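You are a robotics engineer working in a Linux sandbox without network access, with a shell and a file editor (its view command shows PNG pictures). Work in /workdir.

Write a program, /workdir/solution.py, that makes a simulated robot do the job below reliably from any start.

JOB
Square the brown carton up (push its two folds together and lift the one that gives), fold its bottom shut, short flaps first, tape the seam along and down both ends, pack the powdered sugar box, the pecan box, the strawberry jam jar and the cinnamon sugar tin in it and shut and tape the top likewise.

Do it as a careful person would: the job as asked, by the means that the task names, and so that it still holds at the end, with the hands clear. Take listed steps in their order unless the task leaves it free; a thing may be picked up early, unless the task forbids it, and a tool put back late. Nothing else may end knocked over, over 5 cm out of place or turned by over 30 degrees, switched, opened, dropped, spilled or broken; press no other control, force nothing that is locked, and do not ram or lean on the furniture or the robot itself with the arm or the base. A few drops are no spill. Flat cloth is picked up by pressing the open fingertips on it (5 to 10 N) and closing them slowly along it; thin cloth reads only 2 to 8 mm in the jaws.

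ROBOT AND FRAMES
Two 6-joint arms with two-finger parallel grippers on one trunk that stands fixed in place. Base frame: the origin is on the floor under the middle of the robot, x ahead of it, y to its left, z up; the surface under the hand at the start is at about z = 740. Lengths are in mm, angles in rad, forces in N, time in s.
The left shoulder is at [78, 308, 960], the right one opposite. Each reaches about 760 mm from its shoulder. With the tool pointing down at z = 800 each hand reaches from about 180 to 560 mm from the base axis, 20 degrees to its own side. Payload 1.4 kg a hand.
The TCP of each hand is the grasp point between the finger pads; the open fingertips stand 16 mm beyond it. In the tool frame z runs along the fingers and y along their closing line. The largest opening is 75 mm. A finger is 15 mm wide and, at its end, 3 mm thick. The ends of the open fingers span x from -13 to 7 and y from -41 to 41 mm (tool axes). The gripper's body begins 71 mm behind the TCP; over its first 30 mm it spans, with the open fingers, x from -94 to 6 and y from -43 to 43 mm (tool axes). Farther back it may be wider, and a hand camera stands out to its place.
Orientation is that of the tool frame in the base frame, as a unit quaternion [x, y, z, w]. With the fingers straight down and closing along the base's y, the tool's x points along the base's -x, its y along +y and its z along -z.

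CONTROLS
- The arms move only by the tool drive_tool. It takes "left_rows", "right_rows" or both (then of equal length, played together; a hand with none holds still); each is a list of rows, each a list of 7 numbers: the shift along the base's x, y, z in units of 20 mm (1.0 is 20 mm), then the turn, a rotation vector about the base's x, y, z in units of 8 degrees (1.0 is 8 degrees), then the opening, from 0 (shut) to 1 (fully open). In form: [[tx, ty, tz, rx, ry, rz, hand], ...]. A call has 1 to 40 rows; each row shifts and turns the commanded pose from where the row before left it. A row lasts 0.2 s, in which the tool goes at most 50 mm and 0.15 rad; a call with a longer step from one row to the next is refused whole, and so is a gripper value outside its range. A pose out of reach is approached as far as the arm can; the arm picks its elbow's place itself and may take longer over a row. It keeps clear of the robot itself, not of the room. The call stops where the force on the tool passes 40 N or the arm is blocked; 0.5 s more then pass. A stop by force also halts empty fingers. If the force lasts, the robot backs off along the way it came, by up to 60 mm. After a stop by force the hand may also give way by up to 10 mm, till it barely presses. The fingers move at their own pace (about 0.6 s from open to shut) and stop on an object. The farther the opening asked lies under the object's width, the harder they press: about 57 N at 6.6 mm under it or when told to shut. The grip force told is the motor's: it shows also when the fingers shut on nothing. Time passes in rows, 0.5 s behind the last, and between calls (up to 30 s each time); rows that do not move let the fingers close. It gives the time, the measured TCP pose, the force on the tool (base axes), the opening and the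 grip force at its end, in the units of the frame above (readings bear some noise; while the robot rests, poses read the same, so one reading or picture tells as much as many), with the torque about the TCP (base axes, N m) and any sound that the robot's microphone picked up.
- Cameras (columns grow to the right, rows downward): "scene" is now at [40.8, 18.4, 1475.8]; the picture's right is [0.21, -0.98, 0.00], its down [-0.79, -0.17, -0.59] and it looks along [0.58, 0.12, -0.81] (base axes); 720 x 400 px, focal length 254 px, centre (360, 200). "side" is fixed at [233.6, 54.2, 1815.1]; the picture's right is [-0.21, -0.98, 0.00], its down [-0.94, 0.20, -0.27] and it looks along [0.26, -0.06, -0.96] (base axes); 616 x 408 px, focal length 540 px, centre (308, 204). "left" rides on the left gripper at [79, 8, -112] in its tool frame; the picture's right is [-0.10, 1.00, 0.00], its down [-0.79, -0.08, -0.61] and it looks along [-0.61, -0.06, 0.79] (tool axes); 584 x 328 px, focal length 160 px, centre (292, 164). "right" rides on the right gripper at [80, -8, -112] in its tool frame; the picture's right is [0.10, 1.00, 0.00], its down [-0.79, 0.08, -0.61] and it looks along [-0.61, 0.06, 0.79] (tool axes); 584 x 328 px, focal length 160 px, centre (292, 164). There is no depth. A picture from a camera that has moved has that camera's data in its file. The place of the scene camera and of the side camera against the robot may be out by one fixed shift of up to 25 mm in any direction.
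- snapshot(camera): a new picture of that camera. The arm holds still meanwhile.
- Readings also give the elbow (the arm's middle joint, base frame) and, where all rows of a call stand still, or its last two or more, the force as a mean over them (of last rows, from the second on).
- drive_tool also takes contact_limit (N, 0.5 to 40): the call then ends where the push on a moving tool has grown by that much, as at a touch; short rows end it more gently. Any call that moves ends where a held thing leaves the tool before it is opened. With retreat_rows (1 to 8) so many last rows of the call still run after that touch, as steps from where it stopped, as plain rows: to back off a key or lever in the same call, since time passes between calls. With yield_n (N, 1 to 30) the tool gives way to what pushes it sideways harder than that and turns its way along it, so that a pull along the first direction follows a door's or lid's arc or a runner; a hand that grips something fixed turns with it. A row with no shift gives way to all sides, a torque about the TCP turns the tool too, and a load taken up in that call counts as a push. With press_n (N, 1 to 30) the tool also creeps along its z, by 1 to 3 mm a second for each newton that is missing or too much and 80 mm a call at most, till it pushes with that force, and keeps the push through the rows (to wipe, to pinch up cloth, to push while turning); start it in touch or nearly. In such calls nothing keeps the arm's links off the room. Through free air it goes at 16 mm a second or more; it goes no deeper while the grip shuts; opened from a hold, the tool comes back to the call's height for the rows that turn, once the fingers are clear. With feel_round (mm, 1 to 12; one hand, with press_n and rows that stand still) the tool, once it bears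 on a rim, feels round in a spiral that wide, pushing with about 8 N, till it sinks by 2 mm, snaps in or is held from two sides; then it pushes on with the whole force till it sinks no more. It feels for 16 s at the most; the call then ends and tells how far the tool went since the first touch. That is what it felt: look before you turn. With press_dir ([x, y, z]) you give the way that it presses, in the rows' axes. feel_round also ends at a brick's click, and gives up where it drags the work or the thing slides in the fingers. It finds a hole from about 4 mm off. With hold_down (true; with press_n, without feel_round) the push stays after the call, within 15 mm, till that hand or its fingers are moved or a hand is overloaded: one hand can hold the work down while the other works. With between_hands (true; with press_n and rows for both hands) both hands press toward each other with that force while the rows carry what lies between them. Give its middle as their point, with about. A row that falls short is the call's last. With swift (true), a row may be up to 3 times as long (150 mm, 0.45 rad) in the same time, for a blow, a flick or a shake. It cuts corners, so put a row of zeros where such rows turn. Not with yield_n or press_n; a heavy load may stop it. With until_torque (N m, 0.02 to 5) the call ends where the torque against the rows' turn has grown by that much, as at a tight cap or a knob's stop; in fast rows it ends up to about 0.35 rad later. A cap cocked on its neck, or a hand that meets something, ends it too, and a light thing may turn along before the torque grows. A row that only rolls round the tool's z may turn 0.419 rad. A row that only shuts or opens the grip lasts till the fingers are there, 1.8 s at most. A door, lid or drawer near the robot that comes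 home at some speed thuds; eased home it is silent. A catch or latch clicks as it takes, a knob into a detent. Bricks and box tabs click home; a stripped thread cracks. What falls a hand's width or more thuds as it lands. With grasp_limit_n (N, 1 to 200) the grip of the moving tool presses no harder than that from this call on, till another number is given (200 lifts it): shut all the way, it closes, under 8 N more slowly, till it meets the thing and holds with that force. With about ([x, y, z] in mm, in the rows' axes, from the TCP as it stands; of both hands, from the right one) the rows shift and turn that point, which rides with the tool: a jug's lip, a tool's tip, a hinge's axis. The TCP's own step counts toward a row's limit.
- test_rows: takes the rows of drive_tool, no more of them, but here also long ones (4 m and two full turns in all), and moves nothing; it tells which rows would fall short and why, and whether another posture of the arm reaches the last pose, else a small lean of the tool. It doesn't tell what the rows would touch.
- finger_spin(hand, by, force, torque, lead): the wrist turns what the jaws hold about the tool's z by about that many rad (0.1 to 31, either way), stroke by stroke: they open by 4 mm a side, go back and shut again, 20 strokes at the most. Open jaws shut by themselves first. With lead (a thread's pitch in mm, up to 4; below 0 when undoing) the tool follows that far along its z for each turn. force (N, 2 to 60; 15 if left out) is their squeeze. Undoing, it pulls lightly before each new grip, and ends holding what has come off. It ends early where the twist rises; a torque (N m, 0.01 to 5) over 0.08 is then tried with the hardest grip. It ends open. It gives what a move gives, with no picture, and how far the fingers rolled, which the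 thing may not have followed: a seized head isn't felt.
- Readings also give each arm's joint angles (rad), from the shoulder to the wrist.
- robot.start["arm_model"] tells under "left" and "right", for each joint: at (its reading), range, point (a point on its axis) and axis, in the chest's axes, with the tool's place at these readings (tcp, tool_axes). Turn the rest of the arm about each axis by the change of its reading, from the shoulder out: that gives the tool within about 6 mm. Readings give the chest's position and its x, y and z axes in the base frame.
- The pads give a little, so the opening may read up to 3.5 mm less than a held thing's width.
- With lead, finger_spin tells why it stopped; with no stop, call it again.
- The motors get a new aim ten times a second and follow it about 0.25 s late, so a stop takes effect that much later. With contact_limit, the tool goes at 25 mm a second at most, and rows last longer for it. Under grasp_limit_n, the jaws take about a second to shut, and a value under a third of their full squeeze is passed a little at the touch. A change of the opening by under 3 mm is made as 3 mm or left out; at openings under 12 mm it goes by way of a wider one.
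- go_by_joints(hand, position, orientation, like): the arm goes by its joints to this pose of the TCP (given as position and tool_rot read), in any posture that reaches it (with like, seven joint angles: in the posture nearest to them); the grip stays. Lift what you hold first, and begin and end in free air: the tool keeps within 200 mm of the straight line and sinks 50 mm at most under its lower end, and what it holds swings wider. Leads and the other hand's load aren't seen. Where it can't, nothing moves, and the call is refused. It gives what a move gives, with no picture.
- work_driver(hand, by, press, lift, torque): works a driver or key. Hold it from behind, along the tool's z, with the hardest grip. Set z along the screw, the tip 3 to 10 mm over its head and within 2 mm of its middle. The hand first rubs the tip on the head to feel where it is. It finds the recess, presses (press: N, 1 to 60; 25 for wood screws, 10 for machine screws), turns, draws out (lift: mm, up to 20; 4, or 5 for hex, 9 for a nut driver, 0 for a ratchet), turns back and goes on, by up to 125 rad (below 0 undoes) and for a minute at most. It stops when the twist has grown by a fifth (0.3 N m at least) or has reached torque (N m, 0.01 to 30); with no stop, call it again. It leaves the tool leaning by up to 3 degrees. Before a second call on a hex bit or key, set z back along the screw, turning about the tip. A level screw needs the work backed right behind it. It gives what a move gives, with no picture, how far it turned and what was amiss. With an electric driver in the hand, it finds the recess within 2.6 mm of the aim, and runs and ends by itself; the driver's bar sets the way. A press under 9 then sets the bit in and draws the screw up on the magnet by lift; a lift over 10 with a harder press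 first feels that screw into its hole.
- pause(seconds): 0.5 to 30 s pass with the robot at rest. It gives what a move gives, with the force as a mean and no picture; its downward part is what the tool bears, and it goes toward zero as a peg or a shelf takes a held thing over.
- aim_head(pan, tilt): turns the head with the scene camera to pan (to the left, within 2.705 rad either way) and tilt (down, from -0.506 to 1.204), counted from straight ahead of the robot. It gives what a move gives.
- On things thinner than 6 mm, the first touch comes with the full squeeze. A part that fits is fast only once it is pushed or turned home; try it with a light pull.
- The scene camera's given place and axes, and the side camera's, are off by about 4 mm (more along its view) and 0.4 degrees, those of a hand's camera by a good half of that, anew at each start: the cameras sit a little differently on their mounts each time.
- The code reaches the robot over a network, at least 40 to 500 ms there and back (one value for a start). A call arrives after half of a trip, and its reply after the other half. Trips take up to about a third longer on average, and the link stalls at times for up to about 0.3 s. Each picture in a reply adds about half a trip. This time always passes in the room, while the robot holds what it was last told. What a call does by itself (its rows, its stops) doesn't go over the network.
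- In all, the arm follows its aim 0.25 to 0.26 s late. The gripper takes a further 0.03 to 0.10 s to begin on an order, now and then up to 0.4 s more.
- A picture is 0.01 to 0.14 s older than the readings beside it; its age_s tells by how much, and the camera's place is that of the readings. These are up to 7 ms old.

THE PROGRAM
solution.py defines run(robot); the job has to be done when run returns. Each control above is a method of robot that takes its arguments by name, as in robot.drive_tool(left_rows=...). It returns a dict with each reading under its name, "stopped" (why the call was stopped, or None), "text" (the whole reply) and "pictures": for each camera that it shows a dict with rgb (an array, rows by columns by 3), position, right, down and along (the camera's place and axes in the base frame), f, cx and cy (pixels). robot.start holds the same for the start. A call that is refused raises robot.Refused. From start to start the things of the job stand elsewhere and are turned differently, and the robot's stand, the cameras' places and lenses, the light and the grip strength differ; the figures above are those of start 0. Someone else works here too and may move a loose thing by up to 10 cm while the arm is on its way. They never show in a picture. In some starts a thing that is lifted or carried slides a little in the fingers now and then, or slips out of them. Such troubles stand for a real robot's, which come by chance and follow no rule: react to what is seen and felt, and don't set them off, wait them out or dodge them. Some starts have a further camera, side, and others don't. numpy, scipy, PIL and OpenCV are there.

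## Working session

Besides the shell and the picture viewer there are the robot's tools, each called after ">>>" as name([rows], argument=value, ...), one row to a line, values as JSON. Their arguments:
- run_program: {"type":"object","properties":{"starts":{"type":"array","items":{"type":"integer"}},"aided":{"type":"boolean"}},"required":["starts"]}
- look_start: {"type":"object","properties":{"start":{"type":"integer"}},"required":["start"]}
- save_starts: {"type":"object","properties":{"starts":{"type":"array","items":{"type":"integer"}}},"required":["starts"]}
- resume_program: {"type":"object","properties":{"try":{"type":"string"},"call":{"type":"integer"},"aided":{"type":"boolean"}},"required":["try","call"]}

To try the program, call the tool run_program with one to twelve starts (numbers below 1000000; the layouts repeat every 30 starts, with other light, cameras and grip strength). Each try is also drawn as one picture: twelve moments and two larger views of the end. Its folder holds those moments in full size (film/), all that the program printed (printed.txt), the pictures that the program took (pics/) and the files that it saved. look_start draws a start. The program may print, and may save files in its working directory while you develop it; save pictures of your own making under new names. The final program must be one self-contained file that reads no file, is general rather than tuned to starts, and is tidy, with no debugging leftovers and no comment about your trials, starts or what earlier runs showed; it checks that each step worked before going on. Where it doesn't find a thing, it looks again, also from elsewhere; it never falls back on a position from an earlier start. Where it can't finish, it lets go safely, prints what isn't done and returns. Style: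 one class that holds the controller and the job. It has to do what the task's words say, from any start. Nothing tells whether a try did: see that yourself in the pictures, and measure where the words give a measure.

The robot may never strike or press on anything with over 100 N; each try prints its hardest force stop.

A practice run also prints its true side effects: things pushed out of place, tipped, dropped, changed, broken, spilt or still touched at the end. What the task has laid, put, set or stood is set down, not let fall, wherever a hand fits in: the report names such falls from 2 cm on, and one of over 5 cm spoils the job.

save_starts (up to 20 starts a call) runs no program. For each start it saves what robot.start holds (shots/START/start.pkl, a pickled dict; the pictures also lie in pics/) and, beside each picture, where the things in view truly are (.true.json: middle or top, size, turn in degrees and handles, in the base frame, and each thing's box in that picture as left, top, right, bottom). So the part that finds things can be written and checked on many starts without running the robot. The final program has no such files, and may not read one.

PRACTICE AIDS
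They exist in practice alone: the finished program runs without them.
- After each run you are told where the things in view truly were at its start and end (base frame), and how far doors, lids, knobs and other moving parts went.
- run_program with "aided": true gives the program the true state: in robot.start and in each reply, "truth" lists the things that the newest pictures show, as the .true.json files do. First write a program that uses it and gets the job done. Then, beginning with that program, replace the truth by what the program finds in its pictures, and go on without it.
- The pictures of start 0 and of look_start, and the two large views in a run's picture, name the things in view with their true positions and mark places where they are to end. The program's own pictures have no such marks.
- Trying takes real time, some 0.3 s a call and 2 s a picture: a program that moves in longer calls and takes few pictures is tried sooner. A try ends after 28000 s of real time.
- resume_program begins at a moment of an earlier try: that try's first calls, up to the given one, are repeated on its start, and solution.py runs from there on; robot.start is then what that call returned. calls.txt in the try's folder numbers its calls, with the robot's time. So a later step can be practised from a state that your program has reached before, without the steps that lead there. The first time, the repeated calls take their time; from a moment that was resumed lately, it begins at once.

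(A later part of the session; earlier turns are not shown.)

```bash
cd /workdir; ls; wc -l src/*.py; cat tools/lg.sh; ls runs | tail -8
```

```text
dev
pics
runs
shots
solution.py
src
src_090
src_091
src_092
src_093
src_094
src_095
start0
tools
view
   250 src/a_head.py
   351 src/b_ctl.py
   250 src/c_see.py
   296 src/c_things.py
   306 src/d_open.py
   135 src/e_flaps.py
   181 src/f_tape.py
    90 src/g_flip.py
   146 src/h_pack.py
    87 src/z_main.py
  2092 total
#!/bin/bash
# lg.sh run start from to : log lines of calls from..to without travels
awk -v a=${3:-0} -v b=${4:-99999} '/^#/{n=substr($1,2)+0} n>=a&&n<=b' /workdir/runs/$1_start$2/log.txt | grep -v "travel:[a-z_]* |[^>]*$" | cut -c1-${5:-190}
094_start69
094_start77
095_start34
095_start37
095_start43
095_start54
095_start69
095_start77
```

```bash
cd /workdir; cat src/c_things.py
```

```text
    # ------------------------------------------------------------------ seeing the carton

    @staticmethod
    def carton_values(carton):
        return vec(*carton.foot[:2], carton.yaw, carton.shear, 0, 0, 0, *carton.flaps.values(), *carton.under.values())

    @staticmethod
    def carton_from(carton, values):
        return changed(carton, foot=vec(*values[:2], TABLE), yaw=values[2], shear=values[3] if values[3] > 8 else FLAT,
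                       flaps=dict(zip(SIDES, values[7:11])))

    @staticmethod
    def carton_plates(carton, values):
        """The carton's faces for (x, y, yaw, shear, rise, two tilts, four flaps, the four at the other end)."""
        axes, shear = rot_z(values[2]), values[3]
        if carton.hinge:
            middle = vec(*values[:2], TABLE + carton.hinge - 51.5)
        else:
            middle, axes = vec(*values[:2], TABLE) + axes @ vec(70 * cos(shear), 0, CARD + 70 * sin(shear)), axes @ rot_x(90)
        upper, lower = dict(zip(SIDES, values[7:11])), dict(zip(SIDES, values[11:]))
        plates = tube_plates(middle, axes, shear, upper, lower, carton.shear == FLAT)
        return shifted(plates, middle, vec(0, 0, *values[4:7], 0))

    @staticmethod
    def carton_spread(carton, shift, loose):
        """How far each of the carton's values may be off; a loose carton may hang askew in a hand."""
        flat = carton.shear == FLAT
        flaps = [.5 if flat or carton.taped else 4 if carton.hinge else 2] * 4
        under = [.5 if flat or carton.under['near'] > 45 else 2.5] * 4
        return vec(shift, shift, shift / 2.5, 0.3 if flat else 3, *vec(1, .4, .4) * (6 if loose else 1), *flaps, *under)

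    def track(self, view, carton, shift, loose=False):
        """Fits the carton to one picture; tells the fit, with the carton that it gives."""
        fit = self.fit(view, lambda values: self.carton_plates(carton, values), self.carton_values(carton),
                       np.diag(self.carton_spread(carton, shift, loose) ** 2), BROWN)
        fit.carton = self.carton_from(carton, fit.values)
        return fit

    def swing_flaps(self, view, carton, names):
        """The carton with each of these flaps at the angle where it best matches the picture."""
        def worth(option):
            marks = self.contours(view, self.carton_plates(option, self.carton_values(option)))
            return (self.match(view, BROWN, 1, marks.pixels, marks.layer) - .25).sum()

        for name in names:
            now = carton.flaps[name]
            options = [changed(carton, flaps={**carton.flaps, name: angle})
                       for angle in (now, *range(-6, 125 if name in HANDS else 95, 6))]
            carton = max(options, key=lambda option: worth(option) - min(1.5, abs(option.flaps[name] - now) / 10))
        return carton

    def find_carton(self, view, shapes, middle, reach):
        """The best fit of any of these shapes, turned any way, within reach of a place."""
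        rough = []
        for shape in shapes:
            rest = self.carton_values(shape)[3:]
            stand_out = self.scan(view, lambda v: self.carton_plates(shape, vec(*v, *rest)), 'card', middle, reach, -90, 180)
            grid = product(*(at + vec(-80, 0, 80) for at in middle[:2]), (-135, -90, -45, 0))
            for (x, y, yaw), shift in [(place.values, 8) for place in stand_out] + [(place, 40) for place in grid]:
                rough.append(self.track(view, changed(shape, foot=vec(x, y, TABLE), yaw=yaw), shift))
        rough.sort(key=lambda fit: (.4 - fit.share) * fit.points)
        return max((self.track(view, fit.carton, 8) for fit in rough[:4]), key=lambda fit: fit.score)

    def other_shapes(self):
        """How else the carton may lie or stand at this point of the job."""
        def shape(hinge, flaps, under):
            return changed(self.carton, hinge=hinge, shear=88, flaps=flaps, under=under, taped=flaps is SHUT)

        if any(thing.done for thing in self.things):
            return []
        if not self.sealed:
            return [shape(0, STRAIGHT, STRAIGHT), shape(HINGE_INVERTED, STRAIGHT, STRAIGHT)]
        return [shape(0, STRAIGHT, SHUT), shape(HINGE_UPRIGHT, STRAIGHT, SHUT), shape(HINGE_INVERTED, SHUT, STRAIGHT)]

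    def look(self, *hands, flaps=(), shears=(), anyhow=False, loose=False):
        """Measures the carton, and these hands against it.

        It may have other angles at these flaps, have one of these shears, or lie anyhow.
        """
        cameras = ['scene', *(hand for hand in hands if hand != self.gun.held)]
        views, old = [self.picture(camera) for camera in cameras], self.carton
        fit = max((self.track(views[0], changed(old, shear=shear), shift, loose)
                   for shear, shift in product((old.shear, *shears), (8, 30))), key=lambda fit: fit.score)
        if flaps:
            fit = self.track(views[0], self.swing_flaps(views[0], fit.carton, flaps), 8, loose)
        if fit.share < (.6 if anyhow else .52):
            other = self.find_carton(views[0], [fit.carton, *self.other_shapes() * anyhow], old.foot, 140)
            fit = other if other.share > .5 and other.score > fit.score + 3 else fit
        if fit.share < .42 and fit.points > 40:
            raise Trouble('the carton does not show as it should')
        carton = fit.carton
        values, _ = self.measure(views, lambda values: self.carton_plates(carton, values),
                                 self.carton_values(carton), self.carton_spread(carton, 4, loose), BROWN)
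        self.carton, self.views = self.carton_from(carton, values), dict(zip(cameras, views))
        if self.gun.held in hands:
            self.sight_roller(views[0])

    def look_at_flaps(self, **how):
        """Looks at the standing carton with no hand on it: long flaps that stay down are held by tape."""
        self.look(flaps=('near', 'far'), **how)
        flaps = self.carton.flaps
        taped = min(flaps['near'], flaps['far']) > 72
        self.carton = changed(self.carton, taped=taped, flaps=dict(SHUT) if taped else flaps)

    def carried(self, w, old):
        """A waypoint that was meant for the carton as it was thought to stand before."""
        turn = rot_z(self.carton.yaw - old.yaw)
        return changed(w, point=self.carton.foot + turn @ (w.point - old.foot), rot=turn @ w.rot)

    def line_up(self, **ways):
        """Takes hands to waypoints close to the carton, and puts them right by what the cameras show."""
        for hand, w in ways.items():
            if np.linalg.norm(self.aim(hand).point - w.point) > 45:
                self.travel(hand, w)
        for _ in range(3):
            old = self.carton
            self.go(10, **ways)
            self.settle(*ways)
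            self.look(*ways)
            if np.linalg.norm(self.carton.foot - old.foot) > 30 or abs(self.carton.yaw - old.yaw) > 12:
                raise Trouble('the carton is not where it was')
            ways = {hand: self.carried(w, old) for hand, w in ways.items()}
            miss = max(np.linalg.norm(self.aim(hand).point - w.point) for hand, w in ways.items())
            if miss < 9:
                break
        if miss > 3:
            self.go(10, **ways)

    def tape_shows(self, camera, xs=(), end=0):
        """Whether tape shows on the seam at these places along it, and at three down an end wall.

        Tape is redder than the card beside it; where it gleams, it is bluer as well.
        """
        view, top = self.views[camera], self.carton.hinge + 6
        points = np.array([self.at(x, 0, top) for x in xs]
                          + [self.at(104 * end, 0, top - down) for down in (11, 26, 42) if end])
        on, beside = (np.median([[self.read(channel, self.project(view, points + self.along(0, y, 0)))
                                  for channel in cv2.split(view.light)] for y in ys], 0)
                      for ys in ((-15, -9, 9, 15), (-48, -40, 40, 48)))
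        red, green, blue = on - beside
        return (red - green + .75 * np.maximum(0, blue - green) > .045) & self.shows(view, points)

    # ------------------------------------------------------------------ seeing the other things

    def thing_plates(self, thing, foot, yaw):
        """What shows of a thing in its tint."""
        if thing is self.gun:
            return placed(GUN_RED, foot, rot_z(yaw))
        if thing.disc:
            return disc_plates(foot + UP * thing.size[2], thing.disc, True)
        return box_plates(*self.thing_block(changed(thing, foot=foot, yaw=yaw)))

    def find(self, view, thing, middle, reach, others=()):
        """Looks for a thing near a place and apart from others, and notes where it is if it shows."""
        def build(values):
            return self.thing_plates(thing, vec(*values[:2], middle[2] + sum(values[3:])), values[2])

        best, values = .16, None
        for place in self.scan(view, build, thing.tint, middle, reach, thing.yaw, thing.period):
            fit = self.fit(view, build, vec(*place.values, 0), np.diag(np.square((5, 5, 4, 2.5))), thing.edges)
            apart = all(math.dist(fit.values[:2], other.foot[:2]) > 42 for other in others)
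            if apart and fit.points > 10 and place.score * fit.share > best:
                best, values = place.score * fit.share, fit.values
        if values is not None:
            thing.foot = vec(*values[:2], middle[2])
            thing.yaw += wrap(values[2] - thing.yaw, thing.period) if thing.period else 0
        return values is not None

    def look_at(self, thing, hand):
        """Measures a thing and the hand against it; tells how far it is from where it was thought to be."""
        def build(values):
            foot = vec(*values[:2], thing.foot[2])
            plates = self.thing_plates(thing, foot, values[2])
            return np.vstack([plates, can_plates(foot, thing.size[0] / 2, thing.size[2] - .3)]) if thing.disc else plates

        self.settle(hand)
        view, old = self.picture(hand), vec(*thing.foot[:2], thing.yaw)
        near, far = (self.fit(view, lambda v: shifted(build(v[:3]), view.pivot, v[3:]), vec(*old, *np.zeros(6)),
                              np.diag(vec(shift, shift, 5, *HAND_DOUBT * 1.3) ** 2), thing.edges) for shift in (6, 30))
        start = far.values[:3] if far.score > near.score + 4 else old
        values, fits = self.measure([view], build, start, (6, 6, 4), thing.edges)
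        if not fits[hand].good:
            raise Trouble(f'the {thing.name} is not where it was')
        thing.foot, thing.yaw = vec(*values[:2], thing.foot[2]), values[2] * bool(thing.period)
        return math.dist(values[:2], old[:2])

    def gun_in_hand(self, hold):
        """The gun's origin and axes, for a pose of the right tool in the gun's own frame."""
        point, rot = self.pose('right')
        return point - rot @ hold.rot.T @ hold.point, rot @ hold.rot.T

    def check_hold(self):
        """Measures how the gun lies in the fingers; tells by how many degrees it has turned in them."""
        def slid(move):
            return way(TAPING_HOLD.point + move[:3], turned(move[3:]) @ TAPING_HOLD.rot)

        hold = self.gun.hold
        start = vec(*(hold.point - TAPING_HOLD.point), *turn_of(hold.rot @ TAPING_HOLD.rot.T)) * (1, 0, 0, 0, 1, 0)
        fit = self.fit(self.picture('right', cargo=False), lambda move: placed(GUN_RED, *self.gun_in_hand(slid(move))),
                       start, np.diag(np.square((6, 2, 3, 1.5, 4, 1.5))), 'red')
        if fit.share > .5:
            self.gun.hold = slid(fit.values)
        return np.linalg.norm(turn_of(self.gun.hold.rot @ TAPING_HOLD.rot.T))

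    def sight_roller(self, view):
        """Puts the right hand's place right by where the scene camera shows the gun, across its line of sight."""
        origin, axes = self.gun_in_hand(self.gun.hold)
        middle, roller = origin + axes @ vec(30, 0, 29), origin + axes @ ROLLER
        fit = self.fit(view, lambda move: shifted(placed(GUN_RED, origin, axes), middle, move),
                       np.zeros(6), np.diag(np.square((5, 5, 5, 2, 2, 2))), 'red')
        if fit.share > .5:
            miss = middle + fit.values[:3] + turned(fit.values[3:]) @ (roller - middle) - roller
            sight = unit(roller - view.place)
            self.arm['right'].bias = self.arm['right'].bias + miss - sight * (miss @ sight)

    def find_edge(self, view):
        """The table's near edge: the last place, going out, that is much darker than its top."""
        points = np.array([[(x, y, TABLE) for y in range(-500, 301, 20)] for x in range(120, 460, 4)])
        red = np.quantile(self.read(view.light[..., 0], self.project(view, points)), .65, axis=1)
        return points[np.flatnonzero(red < red[-12:].mean() - .3).max(initial=0), 0, 0] + 4

    def find_things(self, view, reach=150):
        """Finds the tray and the things still to be packed, and tells which of these show."""
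        tray = self.tray
        self.find(view, tray, *((vec(480, 130, TABLE), 280) if tray.foot is None else (tray.foot, reach)))
        found = []
        for thing in self.things if tray.foot is not None else ():
            middle = tray.foot + UP * 4 if thing.foot is None else thing.foot
            if not thing.done and not thing.held and self.find(view, thing, middle, reach, found):
                found.append(thing)
        return found

    def find_gun(self, view, middle, reach):
        if not self.find(view, self.gun, middle, reach):
            self.find(self.picture('right'), self.gun, middle, reach)

    def face_work(self, turn=GLANCES[0]):
        if np.abs(vec(*self.reply['head pan, tilt']) - turn).max() > .03:
            self.call('aim_head', pan=turn[0], tilt=turn[1])

    def glances(self):
        """Pictures of the table with the head turned the usual way, then other ways."""
        for turn in GLANCES:
            self.face_work(turn)
            yield self.picture('scene')

    def find_again(self):
        """Looks for the carton, however it may lie now, and for the tape gun."""
        self.face_work(GLANCES[(self.lost - 1) % 3])
        if self.carton.hinge:
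            self.look_at_flaps(anyhow=True)
        else:
            self.look(shears=(FLAT, 20, 35, 50, 65, 78, 88), anyhow=True)
        gun = self.gun
        if not gun.held:
            self.find_gun(self.views['scene'], gun.foot, 170)
        if gun.rest and not gun.held and (math.dist(gun.foot, gun.rest[0]) > 70 or abs(gun.yaw - gun.rest[1]) > 20):
            gun.rest = None
        self.face_work()
        self.lost = 0

    def survey(self):
        """Finds the table's edge, the flat carton, the tray with the things, and the tape gun."""
        flat = Record(foot=ZERO, yaw=-90, shear=FLAT, hinge=0, flaps=STRAIGHT, under=STRAIGHT, taped=False)
        for hand in HANDS:
            self.step(hand, UP * max(0, 970 - self.where(hand)[2]))
        self.go(40, by_joints=True, left=self.aside('left'), right=way(vec(400, -540, 960), tool(-20, 15, 160)))
        for view in self.glances():
            self.edge = self.edge or self.find_edge(view)
            fit = self.find_carton(view, [flat], vec(470, -230, TABLE), 240)
            self.carton = fit.carton if fit.share > .5 else self.carton
            self.find_things(view)
            self.find_gun(view, vec(490, -540, TABLE), 220)
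            missing = [thing.name for thing in (self.tray, *self.things, self.gun) if thing.foot is None]
            if self.carton and not missing:
                self.face_work()
                return self.choose_spot()
        raise Trouble('nothing shows of the ' + ', '.join(missing or ['carton']))

    def calibrate(self):
        """Shows each hand the flat carton, to learn how far off the joints and the scene camera read."""
        for hand, roll in (('right', 180), ('right', 105), ('left', -90)):
            middle = self.at(70, 0, 130)
            out = unit((middle - self.arm[hand].base) * (1, 1, 0))
            heading = atan2(out[1], out[0])
            options = ((None, [way(middle - out * back, tool(heading, tilt, heading + roll), grip=OPEN)])
                       for back, tilt in product(range(30, 400, 30), (0, 15, 30, 44)))
            self.park(HANDS[hand == 'left'])
            self.travel(hand, self.choose(hand, options, self.room(), 0, 12)[2][0])
            self.look(hand)
        self.park(*HANDS)
        self.look()
        self.find_things(self.views['scene'], 60)
        self.find_gun(self.views['scene'], self.gun.foot, 60)
        self.calibrated = True
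```

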